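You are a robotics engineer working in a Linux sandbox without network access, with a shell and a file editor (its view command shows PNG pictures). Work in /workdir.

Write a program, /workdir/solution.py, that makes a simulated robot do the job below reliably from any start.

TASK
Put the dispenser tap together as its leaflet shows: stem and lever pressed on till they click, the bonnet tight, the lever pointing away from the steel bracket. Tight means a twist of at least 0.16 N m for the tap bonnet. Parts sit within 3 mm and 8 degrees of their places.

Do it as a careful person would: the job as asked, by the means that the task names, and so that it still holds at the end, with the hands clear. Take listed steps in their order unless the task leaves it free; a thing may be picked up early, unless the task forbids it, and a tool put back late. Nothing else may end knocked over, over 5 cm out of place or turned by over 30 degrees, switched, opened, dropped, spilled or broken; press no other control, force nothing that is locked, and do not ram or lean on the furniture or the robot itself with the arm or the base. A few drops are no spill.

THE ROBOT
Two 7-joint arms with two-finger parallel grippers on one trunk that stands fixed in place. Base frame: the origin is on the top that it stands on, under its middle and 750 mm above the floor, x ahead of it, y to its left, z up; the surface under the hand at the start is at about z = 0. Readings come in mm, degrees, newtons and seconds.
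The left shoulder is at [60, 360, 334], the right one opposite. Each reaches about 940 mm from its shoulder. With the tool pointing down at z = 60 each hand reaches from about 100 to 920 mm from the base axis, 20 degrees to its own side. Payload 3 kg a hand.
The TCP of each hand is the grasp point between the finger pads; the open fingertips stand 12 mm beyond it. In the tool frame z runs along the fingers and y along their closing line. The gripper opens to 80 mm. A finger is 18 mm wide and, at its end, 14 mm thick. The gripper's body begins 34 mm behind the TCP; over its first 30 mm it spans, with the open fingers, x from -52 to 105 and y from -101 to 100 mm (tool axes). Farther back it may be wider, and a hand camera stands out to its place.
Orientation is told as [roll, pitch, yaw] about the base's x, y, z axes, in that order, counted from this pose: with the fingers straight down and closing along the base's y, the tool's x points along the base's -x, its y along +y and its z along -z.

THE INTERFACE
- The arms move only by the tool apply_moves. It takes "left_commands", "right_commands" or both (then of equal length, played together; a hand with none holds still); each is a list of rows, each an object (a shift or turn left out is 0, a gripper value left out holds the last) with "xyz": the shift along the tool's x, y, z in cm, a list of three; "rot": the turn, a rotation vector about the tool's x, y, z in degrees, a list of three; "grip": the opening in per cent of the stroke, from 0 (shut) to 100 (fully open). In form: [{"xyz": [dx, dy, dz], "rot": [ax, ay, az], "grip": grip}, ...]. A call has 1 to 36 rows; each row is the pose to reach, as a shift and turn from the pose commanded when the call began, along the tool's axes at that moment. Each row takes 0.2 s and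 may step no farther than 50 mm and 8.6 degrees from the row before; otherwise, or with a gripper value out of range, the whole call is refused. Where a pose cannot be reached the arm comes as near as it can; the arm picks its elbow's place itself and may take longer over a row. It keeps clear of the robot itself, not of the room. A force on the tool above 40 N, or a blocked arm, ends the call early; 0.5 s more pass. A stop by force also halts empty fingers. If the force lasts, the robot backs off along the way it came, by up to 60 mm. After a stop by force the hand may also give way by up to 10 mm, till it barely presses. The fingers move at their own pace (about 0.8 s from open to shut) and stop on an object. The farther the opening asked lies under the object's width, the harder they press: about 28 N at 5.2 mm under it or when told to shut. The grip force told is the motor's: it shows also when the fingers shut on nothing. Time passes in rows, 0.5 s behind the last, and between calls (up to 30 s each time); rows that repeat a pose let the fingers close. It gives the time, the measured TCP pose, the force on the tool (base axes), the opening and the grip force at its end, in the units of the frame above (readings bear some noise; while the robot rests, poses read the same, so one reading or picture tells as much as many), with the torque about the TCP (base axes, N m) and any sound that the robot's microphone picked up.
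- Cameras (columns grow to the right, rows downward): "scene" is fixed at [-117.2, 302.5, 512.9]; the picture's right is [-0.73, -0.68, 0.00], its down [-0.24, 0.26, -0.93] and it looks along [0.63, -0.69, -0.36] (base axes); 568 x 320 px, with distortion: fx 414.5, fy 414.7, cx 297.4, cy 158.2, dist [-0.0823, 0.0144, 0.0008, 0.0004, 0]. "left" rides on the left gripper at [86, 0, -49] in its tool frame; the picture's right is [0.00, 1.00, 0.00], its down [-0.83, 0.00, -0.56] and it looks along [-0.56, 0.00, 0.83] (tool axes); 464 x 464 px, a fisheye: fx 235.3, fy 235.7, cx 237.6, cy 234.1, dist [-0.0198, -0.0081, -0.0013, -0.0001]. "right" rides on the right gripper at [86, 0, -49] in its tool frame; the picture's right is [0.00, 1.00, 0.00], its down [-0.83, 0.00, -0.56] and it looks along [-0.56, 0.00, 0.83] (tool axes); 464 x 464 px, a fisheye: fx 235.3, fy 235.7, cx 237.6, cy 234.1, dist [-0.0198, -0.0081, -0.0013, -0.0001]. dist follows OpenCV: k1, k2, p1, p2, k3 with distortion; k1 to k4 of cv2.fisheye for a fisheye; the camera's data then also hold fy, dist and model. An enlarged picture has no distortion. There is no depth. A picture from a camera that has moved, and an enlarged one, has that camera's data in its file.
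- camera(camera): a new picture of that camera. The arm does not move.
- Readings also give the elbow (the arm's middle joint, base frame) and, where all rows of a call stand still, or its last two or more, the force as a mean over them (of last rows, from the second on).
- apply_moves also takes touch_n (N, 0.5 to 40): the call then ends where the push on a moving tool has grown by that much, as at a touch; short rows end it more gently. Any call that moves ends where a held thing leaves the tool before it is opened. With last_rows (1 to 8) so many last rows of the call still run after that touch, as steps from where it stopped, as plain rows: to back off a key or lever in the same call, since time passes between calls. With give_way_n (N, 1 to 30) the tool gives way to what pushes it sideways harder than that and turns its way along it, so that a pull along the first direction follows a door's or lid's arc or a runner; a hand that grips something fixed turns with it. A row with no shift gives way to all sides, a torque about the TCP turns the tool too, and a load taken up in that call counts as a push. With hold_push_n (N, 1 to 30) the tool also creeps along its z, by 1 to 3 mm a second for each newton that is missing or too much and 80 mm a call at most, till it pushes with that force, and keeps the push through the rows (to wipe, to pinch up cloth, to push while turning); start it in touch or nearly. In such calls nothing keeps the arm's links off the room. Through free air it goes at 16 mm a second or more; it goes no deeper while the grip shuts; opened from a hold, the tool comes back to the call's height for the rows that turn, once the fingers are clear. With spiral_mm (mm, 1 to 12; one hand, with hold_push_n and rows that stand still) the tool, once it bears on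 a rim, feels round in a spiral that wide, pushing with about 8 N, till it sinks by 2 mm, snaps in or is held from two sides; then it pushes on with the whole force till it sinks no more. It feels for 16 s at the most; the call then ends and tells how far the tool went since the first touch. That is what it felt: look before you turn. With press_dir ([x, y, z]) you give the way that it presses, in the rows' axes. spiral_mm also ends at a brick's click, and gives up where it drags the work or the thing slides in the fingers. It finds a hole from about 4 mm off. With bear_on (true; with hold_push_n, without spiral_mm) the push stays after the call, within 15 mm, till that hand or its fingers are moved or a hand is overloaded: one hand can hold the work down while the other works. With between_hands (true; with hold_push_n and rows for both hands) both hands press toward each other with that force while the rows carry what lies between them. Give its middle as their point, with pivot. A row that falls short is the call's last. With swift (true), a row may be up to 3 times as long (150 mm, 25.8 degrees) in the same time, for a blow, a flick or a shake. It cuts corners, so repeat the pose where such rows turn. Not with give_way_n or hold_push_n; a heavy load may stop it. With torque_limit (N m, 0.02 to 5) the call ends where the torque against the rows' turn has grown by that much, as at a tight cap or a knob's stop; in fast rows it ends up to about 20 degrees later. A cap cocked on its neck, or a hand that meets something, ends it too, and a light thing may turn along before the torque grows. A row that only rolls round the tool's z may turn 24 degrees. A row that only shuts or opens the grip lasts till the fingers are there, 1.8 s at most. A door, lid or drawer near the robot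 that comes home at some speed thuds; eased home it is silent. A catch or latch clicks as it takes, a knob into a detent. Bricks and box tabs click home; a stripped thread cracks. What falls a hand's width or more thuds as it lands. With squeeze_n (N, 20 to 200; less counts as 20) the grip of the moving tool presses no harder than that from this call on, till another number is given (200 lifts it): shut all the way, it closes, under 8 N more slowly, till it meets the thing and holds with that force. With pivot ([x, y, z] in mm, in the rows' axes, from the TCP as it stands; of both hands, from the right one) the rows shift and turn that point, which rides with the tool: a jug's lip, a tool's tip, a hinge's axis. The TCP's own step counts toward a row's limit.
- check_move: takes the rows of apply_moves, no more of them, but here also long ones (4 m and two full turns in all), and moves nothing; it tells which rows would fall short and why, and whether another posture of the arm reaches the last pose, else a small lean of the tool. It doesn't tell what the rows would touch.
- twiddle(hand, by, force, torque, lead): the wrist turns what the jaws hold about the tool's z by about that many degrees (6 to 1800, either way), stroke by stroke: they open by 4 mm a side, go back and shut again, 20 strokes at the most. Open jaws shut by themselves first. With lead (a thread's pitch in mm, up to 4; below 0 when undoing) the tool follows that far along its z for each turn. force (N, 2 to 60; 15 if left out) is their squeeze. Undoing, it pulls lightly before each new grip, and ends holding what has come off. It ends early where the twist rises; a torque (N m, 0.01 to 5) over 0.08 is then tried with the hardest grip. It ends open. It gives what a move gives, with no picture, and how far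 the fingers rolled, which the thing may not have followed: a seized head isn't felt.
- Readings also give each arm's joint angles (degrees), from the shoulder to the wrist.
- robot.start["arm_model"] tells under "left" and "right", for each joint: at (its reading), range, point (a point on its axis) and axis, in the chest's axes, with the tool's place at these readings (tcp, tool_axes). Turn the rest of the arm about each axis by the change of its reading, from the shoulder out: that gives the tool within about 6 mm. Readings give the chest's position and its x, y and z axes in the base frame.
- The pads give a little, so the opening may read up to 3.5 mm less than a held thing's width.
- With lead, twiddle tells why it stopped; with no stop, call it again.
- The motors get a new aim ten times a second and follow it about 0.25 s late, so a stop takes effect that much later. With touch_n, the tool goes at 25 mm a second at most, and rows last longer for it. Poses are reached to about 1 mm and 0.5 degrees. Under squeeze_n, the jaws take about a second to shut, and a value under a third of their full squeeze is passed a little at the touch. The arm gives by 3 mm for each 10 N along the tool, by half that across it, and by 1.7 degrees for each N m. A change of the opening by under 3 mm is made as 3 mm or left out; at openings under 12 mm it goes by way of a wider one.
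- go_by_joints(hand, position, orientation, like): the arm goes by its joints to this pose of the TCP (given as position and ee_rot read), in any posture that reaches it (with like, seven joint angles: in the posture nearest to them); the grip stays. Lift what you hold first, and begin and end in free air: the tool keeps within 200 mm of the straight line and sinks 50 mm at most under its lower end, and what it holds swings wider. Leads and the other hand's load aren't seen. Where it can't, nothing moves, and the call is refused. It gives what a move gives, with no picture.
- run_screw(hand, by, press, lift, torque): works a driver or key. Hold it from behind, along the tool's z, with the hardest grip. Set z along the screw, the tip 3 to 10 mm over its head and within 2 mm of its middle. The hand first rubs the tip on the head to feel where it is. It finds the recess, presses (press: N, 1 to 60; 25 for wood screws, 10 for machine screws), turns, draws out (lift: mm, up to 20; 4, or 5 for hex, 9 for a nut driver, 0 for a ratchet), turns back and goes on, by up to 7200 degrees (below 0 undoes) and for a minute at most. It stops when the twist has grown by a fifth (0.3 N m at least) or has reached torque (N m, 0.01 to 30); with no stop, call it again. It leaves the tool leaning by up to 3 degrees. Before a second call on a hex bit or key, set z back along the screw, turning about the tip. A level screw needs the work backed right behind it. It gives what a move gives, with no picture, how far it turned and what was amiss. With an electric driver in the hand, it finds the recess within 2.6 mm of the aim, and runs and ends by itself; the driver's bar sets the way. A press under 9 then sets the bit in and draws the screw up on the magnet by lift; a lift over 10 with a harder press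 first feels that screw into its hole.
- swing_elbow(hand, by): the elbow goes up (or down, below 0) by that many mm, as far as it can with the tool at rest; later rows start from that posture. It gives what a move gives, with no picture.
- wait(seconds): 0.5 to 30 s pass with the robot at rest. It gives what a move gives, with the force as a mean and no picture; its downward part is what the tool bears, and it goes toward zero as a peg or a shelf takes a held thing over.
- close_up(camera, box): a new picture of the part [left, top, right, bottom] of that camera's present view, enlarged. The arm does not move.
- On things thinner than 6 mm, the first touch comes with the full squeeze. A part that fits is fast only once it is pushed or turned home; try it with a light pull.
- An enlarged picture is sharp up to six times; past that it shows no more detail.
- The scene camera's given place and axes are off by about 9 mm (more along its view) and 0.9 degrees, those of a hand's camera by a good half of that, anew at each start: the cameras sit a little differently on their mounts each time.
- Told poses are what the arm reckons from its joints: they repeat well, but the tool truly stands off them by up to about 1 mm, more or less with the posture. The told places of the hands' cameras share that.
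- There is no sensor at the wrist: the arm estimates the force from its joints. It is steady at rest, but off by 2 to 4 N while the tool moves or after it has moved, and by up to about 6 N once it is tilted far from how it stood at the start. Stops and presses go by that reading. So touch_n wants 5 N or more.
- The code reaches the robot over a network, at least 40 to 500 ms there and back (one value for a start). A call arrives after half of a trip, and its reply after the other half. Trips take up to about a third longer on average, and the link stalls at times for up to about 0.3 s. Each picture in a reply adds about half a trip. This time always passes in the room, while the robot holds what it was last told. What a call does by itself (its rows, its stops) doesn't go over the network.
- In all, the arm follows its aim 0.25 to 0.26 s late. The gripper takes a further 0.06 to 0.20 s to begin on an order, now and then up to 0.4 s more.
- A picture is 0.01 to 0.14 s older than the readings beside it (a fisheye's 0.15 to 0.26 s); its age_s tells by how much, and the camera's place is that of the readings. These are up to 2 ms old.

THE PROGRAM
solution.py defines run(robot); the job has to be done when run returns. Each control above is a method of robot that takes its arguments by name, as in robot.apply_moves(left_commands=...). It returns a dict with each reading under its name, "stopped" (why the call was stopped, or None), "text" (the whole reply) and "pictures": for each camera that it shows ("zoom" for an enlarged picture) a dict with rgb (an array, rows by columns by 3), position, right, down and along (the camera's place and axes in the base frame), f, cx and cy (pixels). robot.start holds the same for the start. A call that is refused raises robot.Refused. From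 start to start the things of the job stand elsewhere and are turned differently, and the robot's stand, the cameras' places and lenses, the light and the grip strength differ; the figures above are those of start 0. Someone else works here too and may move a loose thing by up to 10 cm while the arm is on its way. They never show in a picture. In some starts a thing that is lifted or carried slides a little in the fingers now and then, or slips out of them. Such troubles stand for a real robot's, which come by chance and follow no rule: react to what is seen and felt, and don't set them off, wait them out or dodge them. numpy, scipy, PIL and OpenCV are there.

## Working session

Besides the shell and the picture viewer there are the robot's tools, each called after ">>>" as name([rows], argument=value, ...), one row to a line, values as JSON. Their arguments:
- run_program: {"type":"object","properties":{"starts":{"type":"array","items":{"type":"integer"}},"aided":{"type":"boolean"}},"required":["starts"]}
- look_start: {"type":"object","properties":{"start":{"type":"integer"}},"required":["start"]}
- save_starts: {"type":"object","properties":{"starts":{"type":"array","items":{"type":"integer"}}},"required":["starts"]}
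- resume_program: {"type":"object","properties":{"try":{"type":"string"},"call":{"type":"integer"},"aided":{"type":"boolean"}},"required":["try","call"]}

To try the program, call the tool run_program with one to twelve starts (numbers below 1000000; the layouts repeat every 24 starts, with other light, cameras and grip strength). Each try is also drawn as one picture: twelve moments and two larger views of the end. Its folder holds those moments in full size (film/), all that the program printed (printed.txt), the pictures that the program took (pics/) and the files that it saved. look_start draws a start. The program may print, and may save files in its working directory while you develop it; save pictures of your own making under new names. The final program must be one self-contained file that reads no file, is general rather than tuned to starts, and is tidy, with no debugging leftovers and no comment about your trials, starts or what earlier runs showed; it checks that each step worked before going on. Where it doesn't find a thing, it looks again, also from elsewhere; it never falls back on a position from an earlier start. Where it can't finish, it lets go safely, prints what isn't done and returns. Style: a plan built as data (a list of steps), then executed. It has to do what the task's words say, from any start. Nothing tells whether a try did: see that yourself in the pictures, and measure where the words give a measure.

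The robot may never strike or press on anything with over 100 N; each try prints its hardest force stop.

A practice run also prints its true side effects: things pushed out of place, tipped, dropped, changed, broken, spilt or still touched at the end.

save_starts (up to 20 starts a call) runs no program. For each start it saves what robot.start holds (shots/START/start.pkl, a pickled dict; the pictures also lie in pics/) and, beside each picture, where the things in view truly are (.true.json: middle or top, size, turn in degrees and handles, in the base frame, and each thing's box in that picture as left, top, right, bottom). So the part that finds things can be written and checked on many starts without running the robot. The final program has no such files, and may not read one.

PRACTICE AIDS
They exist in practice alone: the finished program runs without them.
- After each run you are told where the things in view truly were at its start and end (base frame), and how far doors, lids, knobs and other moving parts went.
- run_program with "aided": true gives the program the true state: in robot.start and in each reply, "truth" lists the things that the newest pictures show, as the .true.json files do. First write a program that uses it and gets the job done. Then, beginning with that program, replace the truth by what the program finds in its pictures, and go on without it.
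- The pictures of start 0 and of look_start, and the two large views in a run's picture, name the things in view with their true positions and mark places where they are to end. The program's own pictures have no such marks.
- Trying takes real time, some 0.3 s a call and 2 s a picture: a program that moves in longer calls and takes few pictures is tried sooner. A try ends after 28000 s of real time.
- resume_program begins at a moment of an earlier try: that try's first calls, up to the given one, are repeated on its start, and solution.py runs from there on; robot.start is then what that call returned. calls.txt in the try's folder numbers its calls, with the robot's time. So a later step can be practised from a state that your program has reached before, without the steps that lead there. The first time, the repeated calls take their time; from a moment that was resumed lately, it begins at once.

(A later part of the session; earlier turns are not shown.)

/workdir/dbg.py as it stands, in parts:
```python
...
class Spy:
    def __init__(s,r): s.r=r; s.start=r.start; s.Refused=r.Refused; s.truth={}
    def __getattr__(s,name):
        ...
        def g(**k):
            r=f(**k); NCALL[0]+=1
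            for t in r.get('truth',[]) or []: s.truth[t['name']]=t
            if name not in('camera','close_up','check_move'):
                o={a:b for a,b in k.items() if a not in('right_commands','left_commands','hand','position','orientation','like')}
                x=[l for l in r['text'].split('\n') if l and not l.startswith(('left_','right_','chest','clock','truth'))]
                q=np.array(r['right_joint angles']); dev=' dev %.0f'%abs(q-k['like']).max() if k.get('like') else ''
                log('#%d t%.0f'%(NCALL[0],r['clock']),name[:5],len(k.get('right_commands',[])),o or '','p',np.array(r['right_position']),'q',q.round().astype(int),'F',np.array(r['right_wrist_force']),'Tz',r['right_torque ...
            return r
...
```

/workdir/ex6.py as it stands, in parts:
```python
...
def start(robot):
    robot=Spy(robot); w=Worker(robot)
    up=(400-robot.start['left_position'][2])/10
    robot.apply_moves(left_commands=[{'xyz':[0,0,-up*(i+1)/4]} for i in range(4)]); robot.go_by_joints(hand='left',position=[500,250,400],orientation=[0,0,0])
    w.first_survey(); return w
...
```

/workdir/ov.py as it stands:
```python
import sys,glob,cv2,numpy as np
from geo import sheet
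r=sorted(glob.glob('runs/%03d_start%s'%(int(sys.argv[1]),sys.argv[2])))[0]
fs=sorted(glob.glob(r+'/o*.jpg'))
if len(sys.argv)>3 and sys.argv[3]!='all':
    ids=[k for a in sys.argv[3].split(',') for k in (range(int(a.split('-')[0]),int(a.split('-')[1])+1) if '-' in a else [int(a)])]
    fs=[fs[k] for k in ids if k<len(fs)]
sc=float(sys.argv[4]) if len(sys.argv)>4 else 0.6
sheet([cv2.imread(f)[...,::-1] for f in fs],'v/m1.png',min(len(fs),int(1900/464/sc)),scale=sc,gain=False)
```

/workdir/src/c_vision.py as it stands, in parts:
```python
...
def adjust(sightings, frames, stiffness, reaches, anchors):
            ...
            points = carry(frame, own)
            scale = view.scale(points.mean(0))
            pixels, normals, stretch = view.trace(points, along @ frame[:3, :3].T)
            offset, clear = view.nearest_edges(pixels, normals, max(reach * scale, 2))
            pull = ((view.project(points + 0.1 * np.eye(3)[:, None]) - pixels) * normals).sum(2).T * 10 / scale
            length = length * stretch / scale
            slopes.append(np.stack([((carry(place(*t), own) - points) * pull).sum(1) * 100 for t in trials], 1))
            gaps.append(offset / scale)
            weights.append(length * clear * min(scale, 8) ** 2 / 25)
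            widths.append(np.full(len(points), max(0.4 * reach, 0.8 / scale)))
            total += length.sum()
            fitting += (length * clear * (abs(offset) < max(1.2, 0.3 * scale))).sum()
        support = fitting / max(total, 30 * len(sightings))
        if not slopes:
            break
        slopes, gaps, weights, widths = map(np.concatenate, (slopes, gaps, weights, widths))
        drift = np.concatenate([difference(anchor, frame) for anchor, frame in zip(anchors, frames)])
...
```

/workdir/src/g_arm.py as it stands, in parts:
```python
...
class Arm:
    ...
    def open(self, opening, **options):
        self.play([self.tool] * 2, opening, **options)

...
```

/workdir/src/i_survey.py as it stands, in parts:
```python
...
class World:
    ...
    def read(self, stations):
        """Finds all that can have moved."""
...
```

```bash
cd /workdir && cut -c1-260 runs/014_start16/log.txt; python3 ov.py 14 16 all 0.55
```

```text
#1 t2 apply 0  p [ 343.6 -424.6  362. ] q [-10 -50  -2 157  -2  73 -11] F [-0.2  0.4  0. ] Tz 0.01 op 80.1 0.0   left joints allow a turn about the tool's z of: [250.0, -80.0]
#2 t4 go_by 0  p [ 343.6 -424.4  362. ] q [-10 -50  -2 157  -2  73 -11] F [-0.3  0.4  0. ] Tz 0.01 op 80.1 0.1   
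#3 t5 apply 2  p [ 343.5 -424.8  362. ] q [-10 -50  -2 157  -2  73 -11] F [-0.2  0.4  0. ] Tz 0.01 op 30.2 0.1   right joints allow a turn about the tool's z of: [190.0, -250.0]
#5 t7 apply 2  p [ 343.5 -424.8  361.9] q [-10 -50  -2 157  -2  73 -11] F [-0.2  0.4  0. ] Tz 0.0 op 79.8 0.0   right joints allow a turn about the tool's z of: [190.0, -250.0]
#7 t9 go_by 0  p [ 337.5 -243.2  313.3] q [ 10 -19  18 140  -6  94   7] F [-1.4 -1.   2.6] Tz -0.3 op 79.8 0.0  dev 0  
#16 t14 go_by 0  p [ 323.2 -382.9  323.1] q [-11 -35   7 151   1  88  15] F [-1.2  3.2  0.7] Tz 0.06 op 79.8 0.0  dev 1  
#25 t19 go_by 0  p [ 468.5 -384.9  303.4] q [ 31  12 -35 111   0 108  -5] F [-1.6  0.9  1.9] Tz -0.13 op 79.8 0.0  dev 0  
SURVEY tap [ 337.9 -214.4   -1.2] 
    lever mid [ 443.1 -390.1    5.3] tilt 22.2 az -135 yaw -134.9 
    seal cup mid [ 278.2 -174.1    9.7] tilt 0.1 az -6 yaw -1.1 
    stem mid [ 400.5 -291.4    5.8] tilt 98.4 az -72 yaw 107.6 
    bonnet mid [ 209.2 -291.7   23.9] tilt 0.3 az -35 yaw -1.7 
    spring mid [ 450.1 -449.3    6. ] tilt 0.0 az -88 yaw -1.5
GRASP seal cup point [ 0.  0. 15.] w 19.8 pitch 15 lean 15 goal [ 276.4 -173.6   21.5] open 29.8 q [ 102.   22.  -59.  151. -150.  -11.   33.]
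#34 t38 apply 2  p [ 468.4 -385.   303.2] q [ 31  12 -35 111   0 108  -5] F [-1.6  0.9  2. ] Tz -0.13 op 29.6 0.1   right joints allow a turn about the tool's z of: [190.0, -200.0]
#35 t41 go_by 0  p [ 577.1 -399.7  354.6] q [ 53   7 -45 113 -35  85  14] F [-2.8  1.1 -0.7] Tz 0.04 op 29.6 0.1  dev 5  
#36 t43 go_by 0  p [ 675.9 -279.5  438.3] q [ 84   2 -65 115 -68  60  33] F [-2.2 -2.  -2.3] Tz 0.34 op 29.6 0.0  dev 0  
#37 t44 go_by 0  p [661.6 -77.6 465.1] q [ 104   -2  -75  117 -102   35   52] F [-1.2 -2.5 -2.6] Tz 0.28 op 29.6 0.2  dev 6  
#38 t46 go_by 0  p [502.8 -62.4 205.9] q [ 100   13  -70  136 -113    7   39] F [-0.2 -1.1 -2.2] Tz 0.19 op 29.6 0.0  dev 2  
#39 t48 go_by 0  p [ 264.5 -203.    55.1] q [  94   26  -63  156 -124  -19   24] F [-0.7  0.8  0.7] Tz -0.02 op 29.6 0.1  dev 1  
#40 t49 go_by 0  p [ 277.  -173.8   66.2] q [ 103   22  -60  152 -147  -11   28] F [-0.8 -1.3 -1.3] Tz -0.03 op 29.6 0.3  dev 5  
  o0 look seal cup mid [ 278.7 -174.8   10.1] tilt 0.3 az 55 yaw -3.1 sup 0.96
#42 t51 apply 3  p [ 276.5 -173.5   67.2] q [ 103   22  -61  152 -147  -11   28] F [-0.8 -0.8 -2.1] Tz -0.01 op 29.6 0.0   right joints allow a turn about the tool's z of: [90.0, -250.0]
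#43 t53 apply 5  p [ 277.1 -175.1   41.6] q [  90   22  -48  152 -144   -6   25] F [-1.9  0.5  0.4] Tz -0.03 op 29.6 0.1   right joints allow a turn about the tool's z of: [140.0, -250.0]
  o1 look seal cup mid [ 278.3 -174.7   10.2] tilt 0.3 az 43 yaw -2.4 sup 0.96
#45 t55 apply 3  p [ 277.  -174.    39.8] q [  89   23  -47  152 -144   -6   24] F [-2.2  0.3  0.5] Tz 0.24 op 29.6 0.0   right joints allow a turn about the tool's z of: [140.0, -260.0]
#46 t56 apply 3  p [ 276.2 -174.9   40.1] q [  90   23  -48  152 -143   -6   25] F [-1.6  1.  -0.8] Tz 0.13 op 29.6 0.0   right joints allow a turn about the tool's z of: [140.0, -260.0]
#47 t57 apply 3  p [ 276.3 -173.5   39.7] q [  90   23  -47  152 -143   -6   24] F [-1.8 -0.4 -0.1] Tz 0.18 op 29.6 0.0   right joints allow a turn about the tool's z of: [140.0, -260.0]
#48 t60 apply 8 {'touch_n': 7} p [ 276.7 -174.    22.2] q [  80   24  -38  151 -143   -2   24] F [-1.   0.7  0.6] Tz -0.1 op 29.6 0.1   right joints allow a turn about the tool's z of: [130.0, -260.0]
#49 t61 apply 2  p [ 276.7 -174.    22.1] q [  80   24  -38  151 -143   -2   24] F [-1.1  0.8  0.6] Tz -0.1 op 16.9 2.9  stopped in row 2 (right hand): the held thing left the tool; the commanded pose is now the measured one right joints allow a turn about the
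#50 t64 apply 10  p [ 276.4 -174.    66.8] q [ 104   22  -62  152 -144  -11   25] F [-0.9  0.4 -1. ] Tz -0.11 op 16.9 3.1   right joints allow a turn about the tool's z of: [80.0, -250.0]
  o2 held seal cup mid [ 275.3 -173.9   51.9] tilt 2.4 az 31 yaw -2.3 sup 0.65 point [-3.4  0.   9.3] moved [-3.3 -0.3  2.2] [-1.  -1.2 -0.5]
FIT 1.7313135469443064 [ 338.3 -215.    85.7] [ 113.   23.  -85.  149. -151.  -21.   32.]
#52 t67 go_by 0  p [ 267.6 -210.2   78.5] q [ 108   25  -71  154 -143  -18   31] F [ 0.7  2.2 -0.5] Tz 0.04 op 16.9 3.3  dev 3  
#53 t68 go_by 0  p [ 338.2 -215.   131.2] q [ 113   24  -86  149 -150  -22   31] F [-2.3  1.2 -2.1] Tz 0.08 op 16.9 3.5  dev 1  
#54 t70 apply 8  p [ 338.5 -214.6   99.5] q [ 102   23  -74  150 -145  -16   26] F [-1.2  0.   1. ] Tz 0.13 op 16.9 3.6   right joints allow a turn about the tool's z of: [140.0, -250.0]
#55 t72 apply 3  p [ 338.3 -214.8   99.5] q [ 102   24  -74  149 -145  -16   26] F [-1.7 -0.6  0.6] Tz 0.0 op 16.9 2.8   right joints allow a turn about the tool's z of: [130.0, -250.0]
#56 t73 apply 3  p [ 338.3 -214.7   99.5] q [ 102   24  -74  149 -145  -16   26] F [-1.7 -0.6  0.6] Tz -0.01 op 16.9 3.5   right joints allow a turn about the tool's z of: [130.0, -250.0]
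  o3 held seal cup mid [ 339.1 -214.6   86. ] tilt 1.2 az 170 yaw -14.9 sup 0.69 point [-1.9 -0.2  8.4] moved [ 1.5 -0.2 -1. ] [0.6 1.1 0.2]
  o4 tap [-0.1 -0.8  0.1 -0.   0.   0.2] 0.64
#58 t75 apply 3  p [ 337.2 -215.9   98.5] q [ 100   23  -73  149 -145  -17   25] F [-1.1  0.   0.3] Tz -0.03 op 16.9 3.2   right joints allow a turn about the tool's z of: [130.0, -250.0]
#59 t76 apply 3  p [ 337.3 -215.9   98.5] q [ 100   23  -72  149 -145  -17   25] F [-0.8  0.   0. ] Tz -0.03 op 16.9 3.3   right joints allow a turn about the tool's z of: [130.0, -250.0]
#60 t77 apply 3  p [ 337.3 -215.9   98.5] q [ 100   23  -72  149 -145  -17   25] F [-0.7  0.   0. ] Tz -0.03 op 16.9 3.1   right joints allow a turn about the tool's z of: [130.0, -250.0]
  o5 held seal cup mid [ 338.  -215.8   85.2] tilt 0.1 az -171 yaw -15.2 sup 0.66 point [-1.6 -0.3  8.2] moved [ 0.3 -0.1 -0.2] [-0.   0.3  0.3]
  o6 tap [-0.  -0.2 -0.  -0.   0.  -0.1] 0.66
#62 t79 apply 3  p [ 336.6 -214.9   98.3] q [ 100   23  -72  149 -145  -17   25] F [-0.5 -0.1 -0.5] Tz -0.02 op 16.9 3.3   right joints allow a turn about the tool's z of: [130.0, -250.0]
#63 t81 apply 3  p [ 337.1 -215.7   98.3] q [ 100   23  -72  149 -145  -17   25] F [-0.7  0.1 -0.3] Tz -0.03 op 16.9 3.5   right joints allow a turn about the tool's z of: [130.0, -250.0]
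#64 t83 apply 7 {'touch_n': 7} p [ 336.7 -215.4   86.2] q [  95   23  -68  149 -143  -15   23] F [-2.8  3.1  2. ] Tz 0.08 op 17.2 3.3   right joints allow a turn about the tool's z of: [140.0, -250.0]
#65 t84 apply 2  p [ 336.8 -215.4   86.2] q [  95   23  -68  149 -143  -15   23] F [-0.5  2.6  0.6] Tz 0.08 op 30.2 0.1   right joints allow a turn about the tool's z of: [140.0, -250.0]
#66 t86 apply 8  p [ 337.  -214.9  120.9] q [ 108   24  -81  148 -148  -21   28] F [-1.9  0.7 -2.6] Tz -0.04 op 30.2 0.2   right joints allow a turn about the tool's z of: [120.0, -250.0]
  TRUTH {'name': 'seal cup', 'centre': [338.0, -214.0, 56.0], 'tilt': 0, 'yaw': 41.0, 'foot_top_z': [46.0, 66.0]}
GRASP stem point [ 0.  0. 27.] w 6.8 pitch 80 lean 18 goal [ 403.5 -300.8   14.1] open 16.8 q [ -21.   10.   28.  159.   41.   21. -140.]
#68 t90 apply 2  p [ 337.  -214.9  120.9] q [ 108   24  -81  148 -148  -21   28] F [-1.9  0.8 -2.6] Tz -0.04 op 17.2 0.1   right joints allow a turn about the tool's z of: [120.0, -250.0]
#69 t92 go_by 0  p [ 393.3 -133.   129.3] q [  80   15  -60  145 -114  -20    0] F [-1.1 -0.3 -1.3] Tz -0.06 op 17.2 0.0  dev 2  
#70 t94 go_by 0  p [ 517.1 -120.9  221. ] q [ 50   6 -38 144 -77 -17 -33] F [-1.4 -0.6 -2.2] Tz 0.07 op 17.2 0.0  dev 3  
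#71 t96 go_by 0  p [388.  -42.  223.4] q [ 45  -7 -12 162 -38 -14 -69] F [-0.4 -0.4 -0.6] Tz -0.1 op 17.2 0.0  dev 6  
#72 t98 go_by 0  p [ 458.6 -214.8  129. ] q [  27    2   -7  161    3    4 -106] F [-1.9  1.  -0.2] Tz 0.07 op 17.2 0.0  dev 15  
#73 t100 go_by 0  p [ 403.1 -300.9   59.2] q [ -22   10   29  159   41   21 -140] F [ 0.5  1.4 -1.9] Tz 0.01 op 17.2 0.0  dev 1  
  o8 look stem mid [ 400.5 -292.3    6.4] tilt 97.4 az -72 yaw 107.9 sup 0.87
#75 t102 apply 3  p [ 404.2 -301.5   59.2] q [ -22   10   29  159   41   21 -140] F [ 0.1  1.4 -1.7] Tz -0.05 op 17.2 0.1   right joints allow a turn about the tool's z of: [260.0, -140.0]
#76 t104 apply 5  p [ 403.1 -302.    34.8] q [ -22   16   29  158   42   16 -142] F [-0.4  0.   0.5] Tz -0.14 op 17.2 0.0   right joints allow a turn about the tool's z of: [270.0, -140.0]
  o9 look stem mid [ 401.  -293.1    6.6] tilt 98.2 az -72 yaw 107.9 sup 0.86
#78 t106 apply 3  p [ 403.8 -302.8   32.7] q [ -22   16   28  157   41   16 -142] F [-0.2  0.8  0.4] Tz -0.2 op 17.2 0.1   right joints allow a turn about the tool's z of: [270.0, -140.0]
#79 t107 apply 3  p [ 404.2 -302.1   33.2] q [ -21   16   28  157   40   16 -141] F [-0.1  0.7  1.6] Tz -0.08 op 17.2 0.0   right joints allow a turn about the tool's z of: [270.0, -140.0]
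#80 t109 apply 3  p [ 404.1 -302.    33.2] q [ -22   16   29  157   42   15 -142] F [-0.5  0.5  1. ] Tz -0.14 op 17.2 0.0   right joints allow a turn about the tool's z of: [270.0, -140.0]
#81 t111 apply 9 {'touch_n': 7} p [ 403.7 -302.7   14.8] q [ -22   21   29  156   42   12 -144] F [-0.2  0.9  1.4] Tz -0.01 op 17.2 0.0   right joints allow a turn about the tool's z of: [280.0, -140.0]
#82 t112 apply 2  p [ 403.6 -302.7   14.8] q [ -22   21   29  156   42   12 -144] F [-0.2  0.8  1.3] Tz -0.02 op 5.7 31.7   right joints allow a turn about the tool's z of: [280.0, -140.0]
#83 t115 apply 10  p [ 404.2 -302.1   59.7] q [ -22   10   29  159   40   21 -139] F [-0.8  0.5 -1.6] Tz 0.05 op 5.7 31.7   right joints allow a turn about the tool's z of: [260.0, -140.0]
  o10 held stem mid [ 400.8 -291.7   51.7] tilt 97.2 az -72 yaw 110.9 sup 0.79 point [-0.4 -0.   9.6] moved [-1.1  0.4 -0. ] [-0.1  0.8 -0.2]
FIT 1.4199999999999997 [ 342.4 -223.5   85.4] [  7.  20. -12. 145.  55.  91.  11.]
#85 t118 go_by 0  p [ 391.5 -309.6   46. ] q [ -22   14   22  155   37   33 -115] F [ 1.1  0.8 -0.6] Tz 0.02 op 5.7 31.9  dev 2  
#86 t119 go_by 0  p [ 428.9 -271.9   97.1] q [-20   7  25 153  51  38 -96] F [-2.  -0.8 -1.6] Tz -0.18 op 5.7 31.8  dev 3  
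#87 t121 go_by 0  p [ 440.6 -241.1  143.3] q [ -3  10   1 143  54  67 -51] F [-2.   0.8 -2.3] Tz -0.15 op 5.7 32.1  dev 0  
#88 t123 go_by 0  p [ 387.6 -229.5  129.8] q [  1  15  -4 144  54  79 -20] F [2.  1.9 0. ] Tz 0.17 op 5.7 31.9  dev 1  
#89 t124 go_by 0  p [ 342.3 -223.9  130.4] q [  6  20 -11 145  55  90  11] F [ 0.8  0.6 -0.7] Tz -0.03 op 5.7 32.0  dev 1  
#90 t126 apply 7  p [ 342.3 -222.9  101.8] q [  6  25 -10 143  56  89   8] F [-0.3 -0.4  1.5] Tz -0.04 op 5.7 32.2   right joints allow a turn about the tool's z of: [110.0, -220.0]
#91 t128 apply 3  p [ 343.1 -223.8  100.8] q [  6  25 -10 143  56  89   8] F [-0.4 -0.9  1.3] Tz -0.19 op 5.7 32.1   right joints allow a turn about the tool's z of: [110.0, -220.0]
#92 t129 apply 3  p [ 341.7 -223.4  101.4] q [  6  25 -10 144  56  89   8] F [ 0.4 -1.   0.5] Tz -0.25 op 5.7 32.0   right joints allow a turn about the tool's z of: [110.0, -220.0]
  o11 held stem mid [ 336.3 -214.    88. ] tilt 2.4 az 118 yaw 120.0 sup 0.83 point [-3.6  0.1 12.1] moved [-3.2  0.1  2.5] [ 0.  -2.4  0. ]
  o12 tap [ 0.2  0.4 -0.1  0.  -0.  -0. ] 0.62
#94 t131 apply 3  p [ 343.9 -225.5  104.3] q [  5  26 -10 142  56  91   7] F [-0.2  0.4 -2.2] Tz -0.17 op 5.7 32.0   right joints allow a turn about the tool's z of: [110.0, -220.0]
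#95 t132 apply 3  p [ 343.3 -224.2  104.3] q [  5  26 -10 142  56  91   8] F [-0.3 -0.4 -1.7] Tz -0.33 op 5.7 31.4   right joints allow a turn about the tool's z of: [110.0, -220.0]
#96 t134 apply 3  p [ 343.8 -225.3  105.5] q [  5  26 -10 142  56  92   8] F [-0.7  0.5 -2.1] Tz -0.26 op 5.7 32.1   right joints allow a turn about the tool's z of: [110.0, -220.0]
  o13 held stem mid [ 338.2 -215.5   92.7] tilt 0.2 az 4 yaw 120.0 sup 0.83 point [-3.4  0.1 11.9] moved [ 0.2  0.  -0.1] [0.1 0.  0.1]
  o14 tap [-0.1 -0.1 -0.   0.   0.   0. ] 0.6
#98 t136 apply 3  p [ 343.2 -224.4  103.7] q [  5  26 -10 142  56  91   7] F [ 0.9 -1.  -1.7] Tz -0.15 op 5.7 31.4   right joints allow a turn about the tool's z of: [110.0, -220.0]
#99 t137 apply 3  p [ 343.9 -225.5  104.6] q [  5  26 -10 142  56  91   7] F [ 0.2 -0.3 -1.8] Tz -0.11 op 5.7 31.9   right joints allow a turn about the tool's z of: [110.0, -220.0]
#100 t138 apply 3  p [ 343.3 -224.6  103.5] q [  5  26 -10 142  56  91   7] F [ 0.7  0.3 -0.5] Tz -0.16 op 5.7 31.9   right joints allow a turn about the tool's z of: [110.0, -220.0]
#101 t141 apply 13 {'touch_n': 6} p [ 343.4 -224.    87.5] q [  5  30 -10 141  56  90   6] F [ 0.1 -1.4  3. ] Tz -0.05 op 5.7 32.6  stopped in row 11 (right hand): the force on the tool changed by as much as was asked; the commanded pose now lies on the row's 
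low 55.28027026588791
  TRUTH {'name': 'seal cup', 'centre': [338.0, -214.0, 56.0], 'tilt': 1, 'yaw': 41.0, 'foot_top_z': [46.0, 66.0]}
  TRUTH {'name': 'valve stem', 'centre': [339.0, -215.0, 78.0], 'tilt': 2, 'yaw': -67.0, 'foot_top_z': [58.0, 98.0]}
#103 t143 apply 3  p [ 343.1 -224.2   87.3] q [  5  29 -10 141  56  90   6] F [ 0.2 -1.   6.6] Tz -0.11 op 5.7 32.0   right joints allow a turn about the tool's z of: [120.0, -220.0]
low 55.04046416044435
#104 t144 apply 3  p [ 343.3 -224.1   87.1] q [  5  30 -10 141  56  90   6] F [ 0.1 -1.2 12.7] Tz -0.08 op 5.7 31.8   right joints allow a turn about the tool's z of: [120.0, -220.0]
low 54.87958504840405
#105 t146 apply 3  p [ 343.  -224.3   86.9] q [  5  30 -10 141  56  90   6] F [ 0.3 -0.8 16.5] Tz -0.1 op 5.7 31.7   right joints allow a turn about the tool's z of: [120.0, -220.0]
low 54.699384283791915
#106 t147 apply 3  p [ 343.5 -224.3   86. ] q [  5  30  -9 141  56  90   5] F [ 0.4 -0.7 21.2] Tz -0.04 op 5.7 31.9   right joints allow a turn about the tool's z of: [120.0, -220.0] / heard: snap
low 53.81931744338205
#107 t148 apply 3  p [ 343.4 -224.3   85.7] q [  4  30  -9 141  56  91   5] F [ 0.4 -0.5 24.6] Tz -0.02 op 5.7 32.2   right joints allow a turn about the tool's z of: [120.0, -220.0]
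low 53.53931881414975
#108 t150 apply 3  p [ 343.5 -224.3   84.4] q [  4  30  -9 141  56  91   5] F [ 0.9  0.7 24.6] Tz 0.1 op 5.7 31.5   right joints allow a turn about the tool's z of: [120.0, -220.0]
low 52.23937623620666
  TRUTH {'name': 'seal cup', 'centre': [338.0, -215.0, 56.0], 'tilt': 1, 'yaw': 41.0, 'foot_top_z': [45.0, 66.0]}
  TRUTH {'name': 'valve stem', 'centre': [339.0, -215.0, 76.0], 'tilt': 1, 'yaw': -67.0, 'foot_top_z': [57.0, 96.0]}
#110 t152 apply 2  p [ 343.6 -224.4   84.8] q [  4  30  -9 141  56  91   5] F [1.1 0.8 0.7] Tz 0.08 op 16.6 0.1   right joints allow a turn about the tool's z of: [120.0, -220.0]
#111 t154 apply 8  p [ 343.  -225.2  113.2] q [  5  25 -10 143  55  91   8] F [-1.1  1.2 -3.5] Tz -0.29 op 16.6 0.0   right joints allow a turn about the tool's z of: [110.0, -220.0]
  TRUTH {'name': 'seal cup', 'centre': [338.0, -215.0, 56.0], 'tilt': 0, 'yaw': 41.0, 'foot_top_z': [46.0, 66.0]}
  TRUTH {'name': 'valve stem', 'centre': [338.0, -215.0, 77.0], 'tilt': 0, 'yaw': -67.0, 'foot_top_z': [57.0, 96.0]}
GRASP spring point [0.  0.  7.5] w 14 pitch 15 lean 15 goal [ 448.8 -448.    14.3] open 24.0 q [  26.   19.  -42.  159.  -36.   -7. -111.]
#113 t160 apply 2  p [ 343.  -225.2  113.1] q [  5  25 -10 143  55  91   8] F [-0.7  1.  -3.4] Tz -0.3 op 23.7 0.0   right joints allow a turn about the tool's z of: [110.0, -220.0]
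#114 t162 go_by 0  p [ 324.3 -265.9  152.4] q [ 12  10  -8 143  24  86   5] F [ 0.6  1.7 -0.7] Tz -0.17 op 23.7 0.0  dev 2  
#115 t164 go_by 0  p [ 375.7 -317.1  212.8] q [ 17  -5  -4 143  -8  80   1] F [-2.6  2.1  2.1] Tz -0.06 op 23.7 0.1  dev 2  
#116 t165 go_by 0  p [ 189.5 -293.4  126.7] q [ 17   8 -14 160  20  83 -12] F [0.5 0.4 2. ] Tz -0.23 op 23.7 0.1  dev 2  
#117 t167 go_by 0  p [ 287.5 -373.7   71.7] q [ 14   5 -16 161   2  51 -41] F [-0.9  1.8  0.7] Tz -0.14 op 23.7 0.1  dev 7  
#118 t169 go_by 0  p [ 406.9 -407.5   88.7] q [ 20   2 -28 163 -16  19 -70] F [-2.1  0.7 -1.5] Tz -0.03 op 23.7 0.0  dev 5  
#119 t170 go_by 0  p [ 492.3 -384.3  166.6] q [ 18  -1 -32 164 -36 -13 -97] F [-1.4 -0.6 -2.4] Tz -0.05 op 23.7 0.0  dev 11  
#120 t172 go_by 0  p [ 448.7 -448.4   59.3] q [  25   19  -42  159  -41   -8 -108] F [ 0.3  0.8 -0.9] Tz -0.03 op 23.7 0.2  dev 5  
  o18 look spring mid [ 448.7 -449.5    5.2] tilt 5.4 az -41 yaw -3.3 sup 0.62
#122 t174 apply 3  p [ 447.3 -448.3   58.4] q [  27   19  -44  159  -41   -8 -107] F [-1.2  1.2  0.3] Tz 0.04 op 23.7 0.0   right joints allow a turn about the tool's z of: [320.0, -130.0]
#123 t175 apply 5  p [ 447.  -448.    33.1] q [  26   26  -41  157  -40  -13 -106] F [-1.   0.7  0.9] Tz 0.0 op 23.7 0.0   right joints allow a turn about the tool's z of: [340.0, -150.0]
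  o19 look spring mid [ 447.7 -448.5    3.8] tilt 8.2 az -49 yaw -9.5 sup 0.77
#125 t177 apply 3  p [ 447.3 -446.7   30.2] q [  26   27  -41  157  -39  -13 -105] F [-1.4  0.2  1.4] Tz 0.1 op 23.7 0.1   right joints allow a turn about the tool's z of: [340.0, -150.0]
#126 t179 apply 3  p [ 445.9 -447.7   30.1] q [  25   27  -40  157  -40  -14 -106] F [-0.2  0.8 -0.2] Tz -0.04 op 23.7 0.0   right joints allow a turn about the tool's z of: [340.0, -150.0]
#127 t180 apply 3  p [ 446.7 -447.4   30.2] q [  25   27  -40  157  -40  -14 -106] F [-0.9  0.3 -0.3] Tz -0.01 op 23.7 0.1   right joints allow a turn about the tool's z of: [340.0, -150.0]
#128 t182 apply 9 {'touch_n': 7} p [ 446.2 -446.9   13.5] q [  26   32  -40  156  -38  -17 -105] F [-1.5  1.1  0.5] Tz -0.02 op 23.7 0.0  stopped in row 9 (right hand): the force on the tool changed by as much as was asked; the commanded pose now lies on the r
#129 t184 apply 2  p [ 446.2 -446.9   13.5] q [  26   32  -40  156  -38  -17 -105] F [-1.5  1.1  0.6] Tz -0.02 op 12.7 31.4   right joints allow a turn about the tool's z of: [330.0, -140.0]
#130 t187 apply 10  p [ 446.4 -447.5   56.6] q [  28   20  -44  159  -41   -9 -107] F [-2.1  0.6 -1.9] Tz -0.13 op 12.7 32.1   right joints allow a turn about the tool's z of: [330.0, -130.0]
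  o20 held spring mid [ 446.1 -447.4   44. ] tilt 9.7 az -55 yaw -10.0 sup 0.86 point [-3.   0.2 10.7] moved [-3.1  0.2  2.1] [ 0.8 -1.4  0.9]
FIT 0.6462470813892212 [ 339.6 -214.9   86.3] [126.  21. -95. 153.  27.  59. -20.]
#132 t190 go_by 0  p [ 399.6 -409.7   62.1] q [ 69  21 -64 160 -11  20 -67] F [ 0.4  1.1 -1.2] Tz -0.04 op 12.7 32.2  dev 1  
#133 t192 go_by 0  p [ 306.3 -313.4   84.3] q [108  21 -82 162  15  49 -24] F [0.1 0.6 2.3] Tz -0.27 op 12.7 32.5  dev 1  
#134 t194 go_by 0  p [ 339.5 -215.   131.7] q [126  22 -95 153  27  59 -21] F [-0.7 -0.8  0. ] Tz -0.23 op 12.7 31.7  dev 1  
#135 t195 apply 5  p [ 339.9 -214.7  117.1] q [120  20 -89 153  27  56 -20] F [-0.7  1.2  2.3] Tz -0.07 op 12.7 32.0   right joints allow a turn about the tool's z of: [150.0, -200.0]
#136 t197 apply 3  p [ 339.2 -214.9  117.1] q [120  20 -89 154  27  56 -20] F [0.  1.2 2.4] Tz -0.15 op 12.7 31.0   right joints allow a turn about the tool's z of: [150.0, -200.0]
#137 t198 apply 3  p [ 339.3 -214.9  117. ] q [119  20 -88 153  27  56 -20] F [0.2 1.  1.9] Tz -0.16 op 12.7 31.8   right joints allow a turn about the tool's z of: [150.0, -250.0]
  o21 held spring mid [ 335.5 -216.4  108.3] tilt 10.5 az -159 yaw -120.3 sup 0.91 point [0.9 0.1 8.4] moved [ 3.8 -0.1 -2.3] [  0.6 -10.9   0.7]
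  o22 tap [ 1.   0.1  1.3  0.  -0.  -0.4] 0.66
#139 t200 apply 5  p [ 344.5 -213.   114.3] q [100  24 -72 145  26  68 -21] F [-2.9  0.4  0.4] Tz -0.14 op 12.7 31.4   right joints allow a turn about the tool's z of: [160.0, -200.0]
#140 t202 apply 3  p [ 344.5 -212.9  114.2] q [100  25 -71 144  26  69 -21] F [-2.2  1.1  0.5] Tz -0.09 op 12.7 31.9   right joints allow a turn about the tool's z of: [160.0, -200.0]
#141 t203 apply 3  p [ 343.5 -213.5  114.4] q [100  24 -72 145  26  68 -21] F [-1.8  1.9  0.4] Tz -0.08 op 12.7 31.7   right joints allow a turn about the tool's z of: [160.0, -200.0]
  o23 held spring mid [ 338.3 -215.5  106.5] tilt 0.4 az -137 yaw -120.9 sup 0.87 point [0.8 0.1 8.5] moved [-0. -0.  0.] [ 0.  -0.2 -0.1]
  o24 tap [-0.1 -0.2  0.2 -0.  -0.   0.1] 0.7
#143 t205 apply 3  p [ 344.6 -212.9  113. ] q [100  25 -71 144  26  69 -21] F [-1.9  1.5  1.2] Tz -0.06 op 12.7 32.3   right joints allow a turn about the tool's z of: [160.0, -200.0]
#144 t206 apply 3  p [ 343.6 -213.5  114.5] q [100  24 -71 144  26  69 -21] F [-2.2  2.7  0.1] Tz 0.0 op 12.7 31.7   right joints allow a turn about the tool's z of: [160.0, -200.0]
#145 t208 apply 3  p [ 343.5 -213.5  114.5] q [100  24 -72 145  26  68 -21] F [-1.9  2.6  0.3] Tz 0.06 op 12.7 32.3   right joints allow a turn about the tool's z of: [160.0, -200.0]
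#146 t209 apply 12 {'touch_n': 7} p [ 343.8 -213.1  109.5] q [ 99  25 -70 145  26  68 -21] F [-1.1  1.   1.8] Tz -0.12 op 12.7 31.6  stopped in row 4 (right hand): the force on the tool changed by as much as was asked; the commanded pose now lies on the row's 
#147 t211 apply 2  p [ 343.8 -213.2  109.6] q [ 99  25 -70 145  26  68 -21] F [-1.1  1.   1.7] Tz -0.13 op 23.9 0.0   right joints allow a turn about the tool's z of: [160.0, -200.0]
#148 t213 apply 8  p [ 344.  -212.8  144.6] q [109  18 -82 145  20  71 -16] F [-1.5  1.  -2.4] Tz -0.26 op 23.9 0.2   right joints allow a turn about the tool's z of: [160.0, -200.0]
  TRUTH {'name': 'seal cup', 'centre': [338.0, -215.0, 56.0], 'tilt': 0, 'yaw': 40.0, 'foot_top_z': [46.0, 66.0]}
  TRUTH {'name': 'valve stem', 'centre': [338.0, -215.0, 77.0], 'tilt': 0, 'yaw': -68.0, 'foot_top_z': [57.0, 96.0]}
  TRUTH {'name': 'tap spring', 'centre': [339.0, -215.0, 74.0], 'tilt': 0, 'yaw': 60.0, 'foot_top_z': [68.0, 80.0]}
calls [149]
```

View /workdir/v/m1.png

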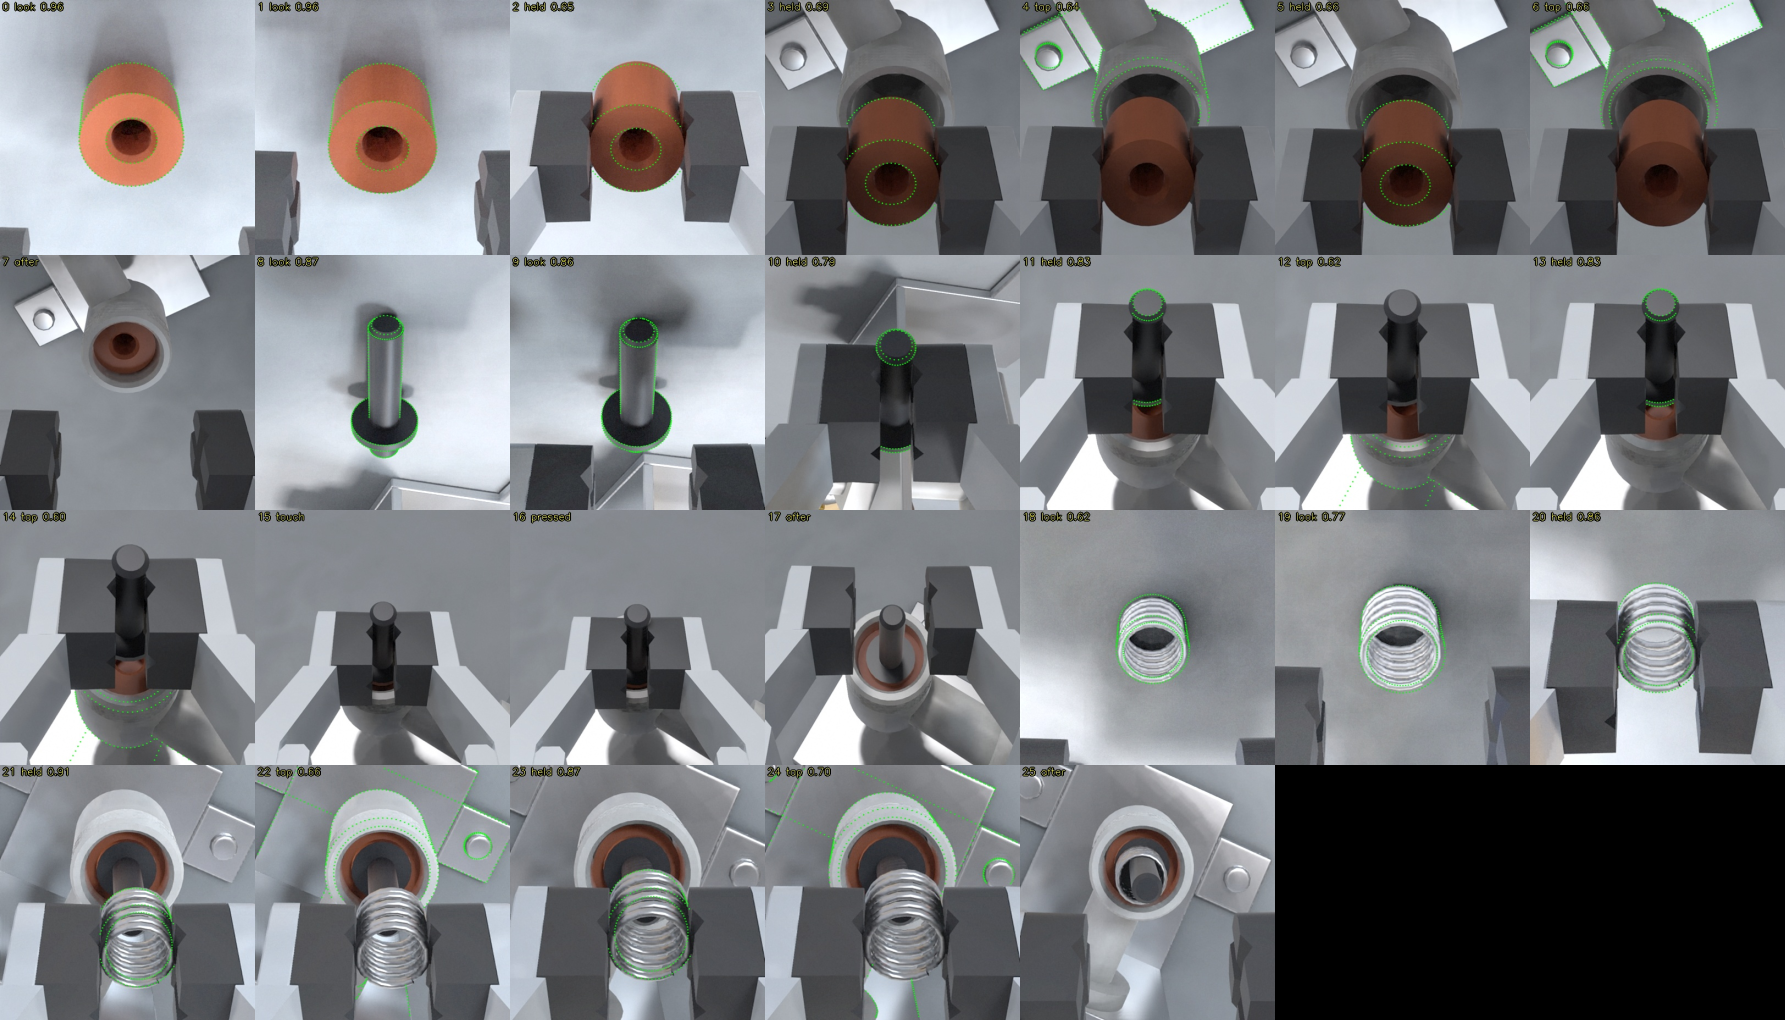

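```bash
cd /workdir && grep -o "stopped in.*" runs/014_start16/log.txt | cut -c1-330 | sort | uniq | head -4; python3 - <<'E'
s=open('/workdir/dbg.py').read()
s=s.replace("not l.startswith(('left_','right_','chest','clock','truth'))","not l.startswith(('left','right_','chest','clock','truth','right joints allow','stopped in'))")
s=s.replace("r['stopped'] or ''","(r['stopped'] or '').replace('(right hand)','')[:75]")
s=s.replace("def __init__(s,r): s.r=r; s.start=r.start;","def __init__(s,r): s.r=r; s.start=r.start if 'right' in r.start.get('pictures',{}) else r.camera(camera='right');")
open('/workdir/dbg.py','w').write(s)
s=open('/workdir/src/c_vision.py').read()
s=s.replace("min(scale, 8) ** 2 / 25","min(scale, 3.5) ** 2 / 25")
open('/workdir/src/c_vision.py','w').write(s)
E
python3 -c "
import pickle
s=pickle.load(open('shots/16/start.pkl','rb'))
print({k:v for k,v in s['pictures']['scene'].items() if k!='rgb'})"; head -5 runs/014_start16/calls.txt | cut -c1-200; tail -2 runs/014_start16/calls.txt | cut -c1-200
```

```text
stopped in row 11 (right hand): the force on the tool changed by as much as was asked; the commanded pose now lies on the row's line, as far along as the tool got right joints allow a turn about the tool's z of: [120.0, -220.0] / stopped in row 11 (right hand): the force on the tool changed by as much as was asked; the commanded
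stopped in row 2 (right hand): the held thing left the tool; the commanded pose is now the measured one right joints allow a turn about the tool's z of: [130.0, -260.0] / stopped in row 2 (right hand): the held thing left the tool; the commanded pose is now the measured one
stopped in row 4 (right hand): the force on the tool changed by as much as was asked; the commanded pose now lies on the row's line, as far along as the tool got right joints allow a turn about the tool's z of: [160.0, -200.0] / stopped in row 4 (right hand): the force on the tool changed by as much as was asked; the commanded p
stopped in row 9 (right hand): the force on the tool changed by as much as was asked; the commanded pose now lies on the row's line, as far along as the tool got right joints allow a turn about the tool's z of: [330.0, -140.0] / stopped in row 9 (right hand): the force on the tool changed by as much as was asked; the commanded p
{'position': array([-222.5,  391.2,  355.4]), 'right': array([-0.8325, -0.554 ,  0.    ]), 'down': array([-0.1102,  0.1655, -0.98  ]), 'along': array([ 0.5429, -0.8159, -0.1988]), 'f': 414.5, 'cx': 297.4, 'cy': 158.2, 'fy': 414.7, 'dist': array([-0.0823,  0.0144,  0.0008,  0.0004,  0.    ]), 'model': 'radial', 'age_s': 0.044}
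1 1.5 s apply_moves
2 3.7 s go_by_joints
3 5.2 s apply_moves
4 5.4 s close_up
5 7.0 s apply_moves
148 213.0 s apply_moves
149 213.2 s close_up
```

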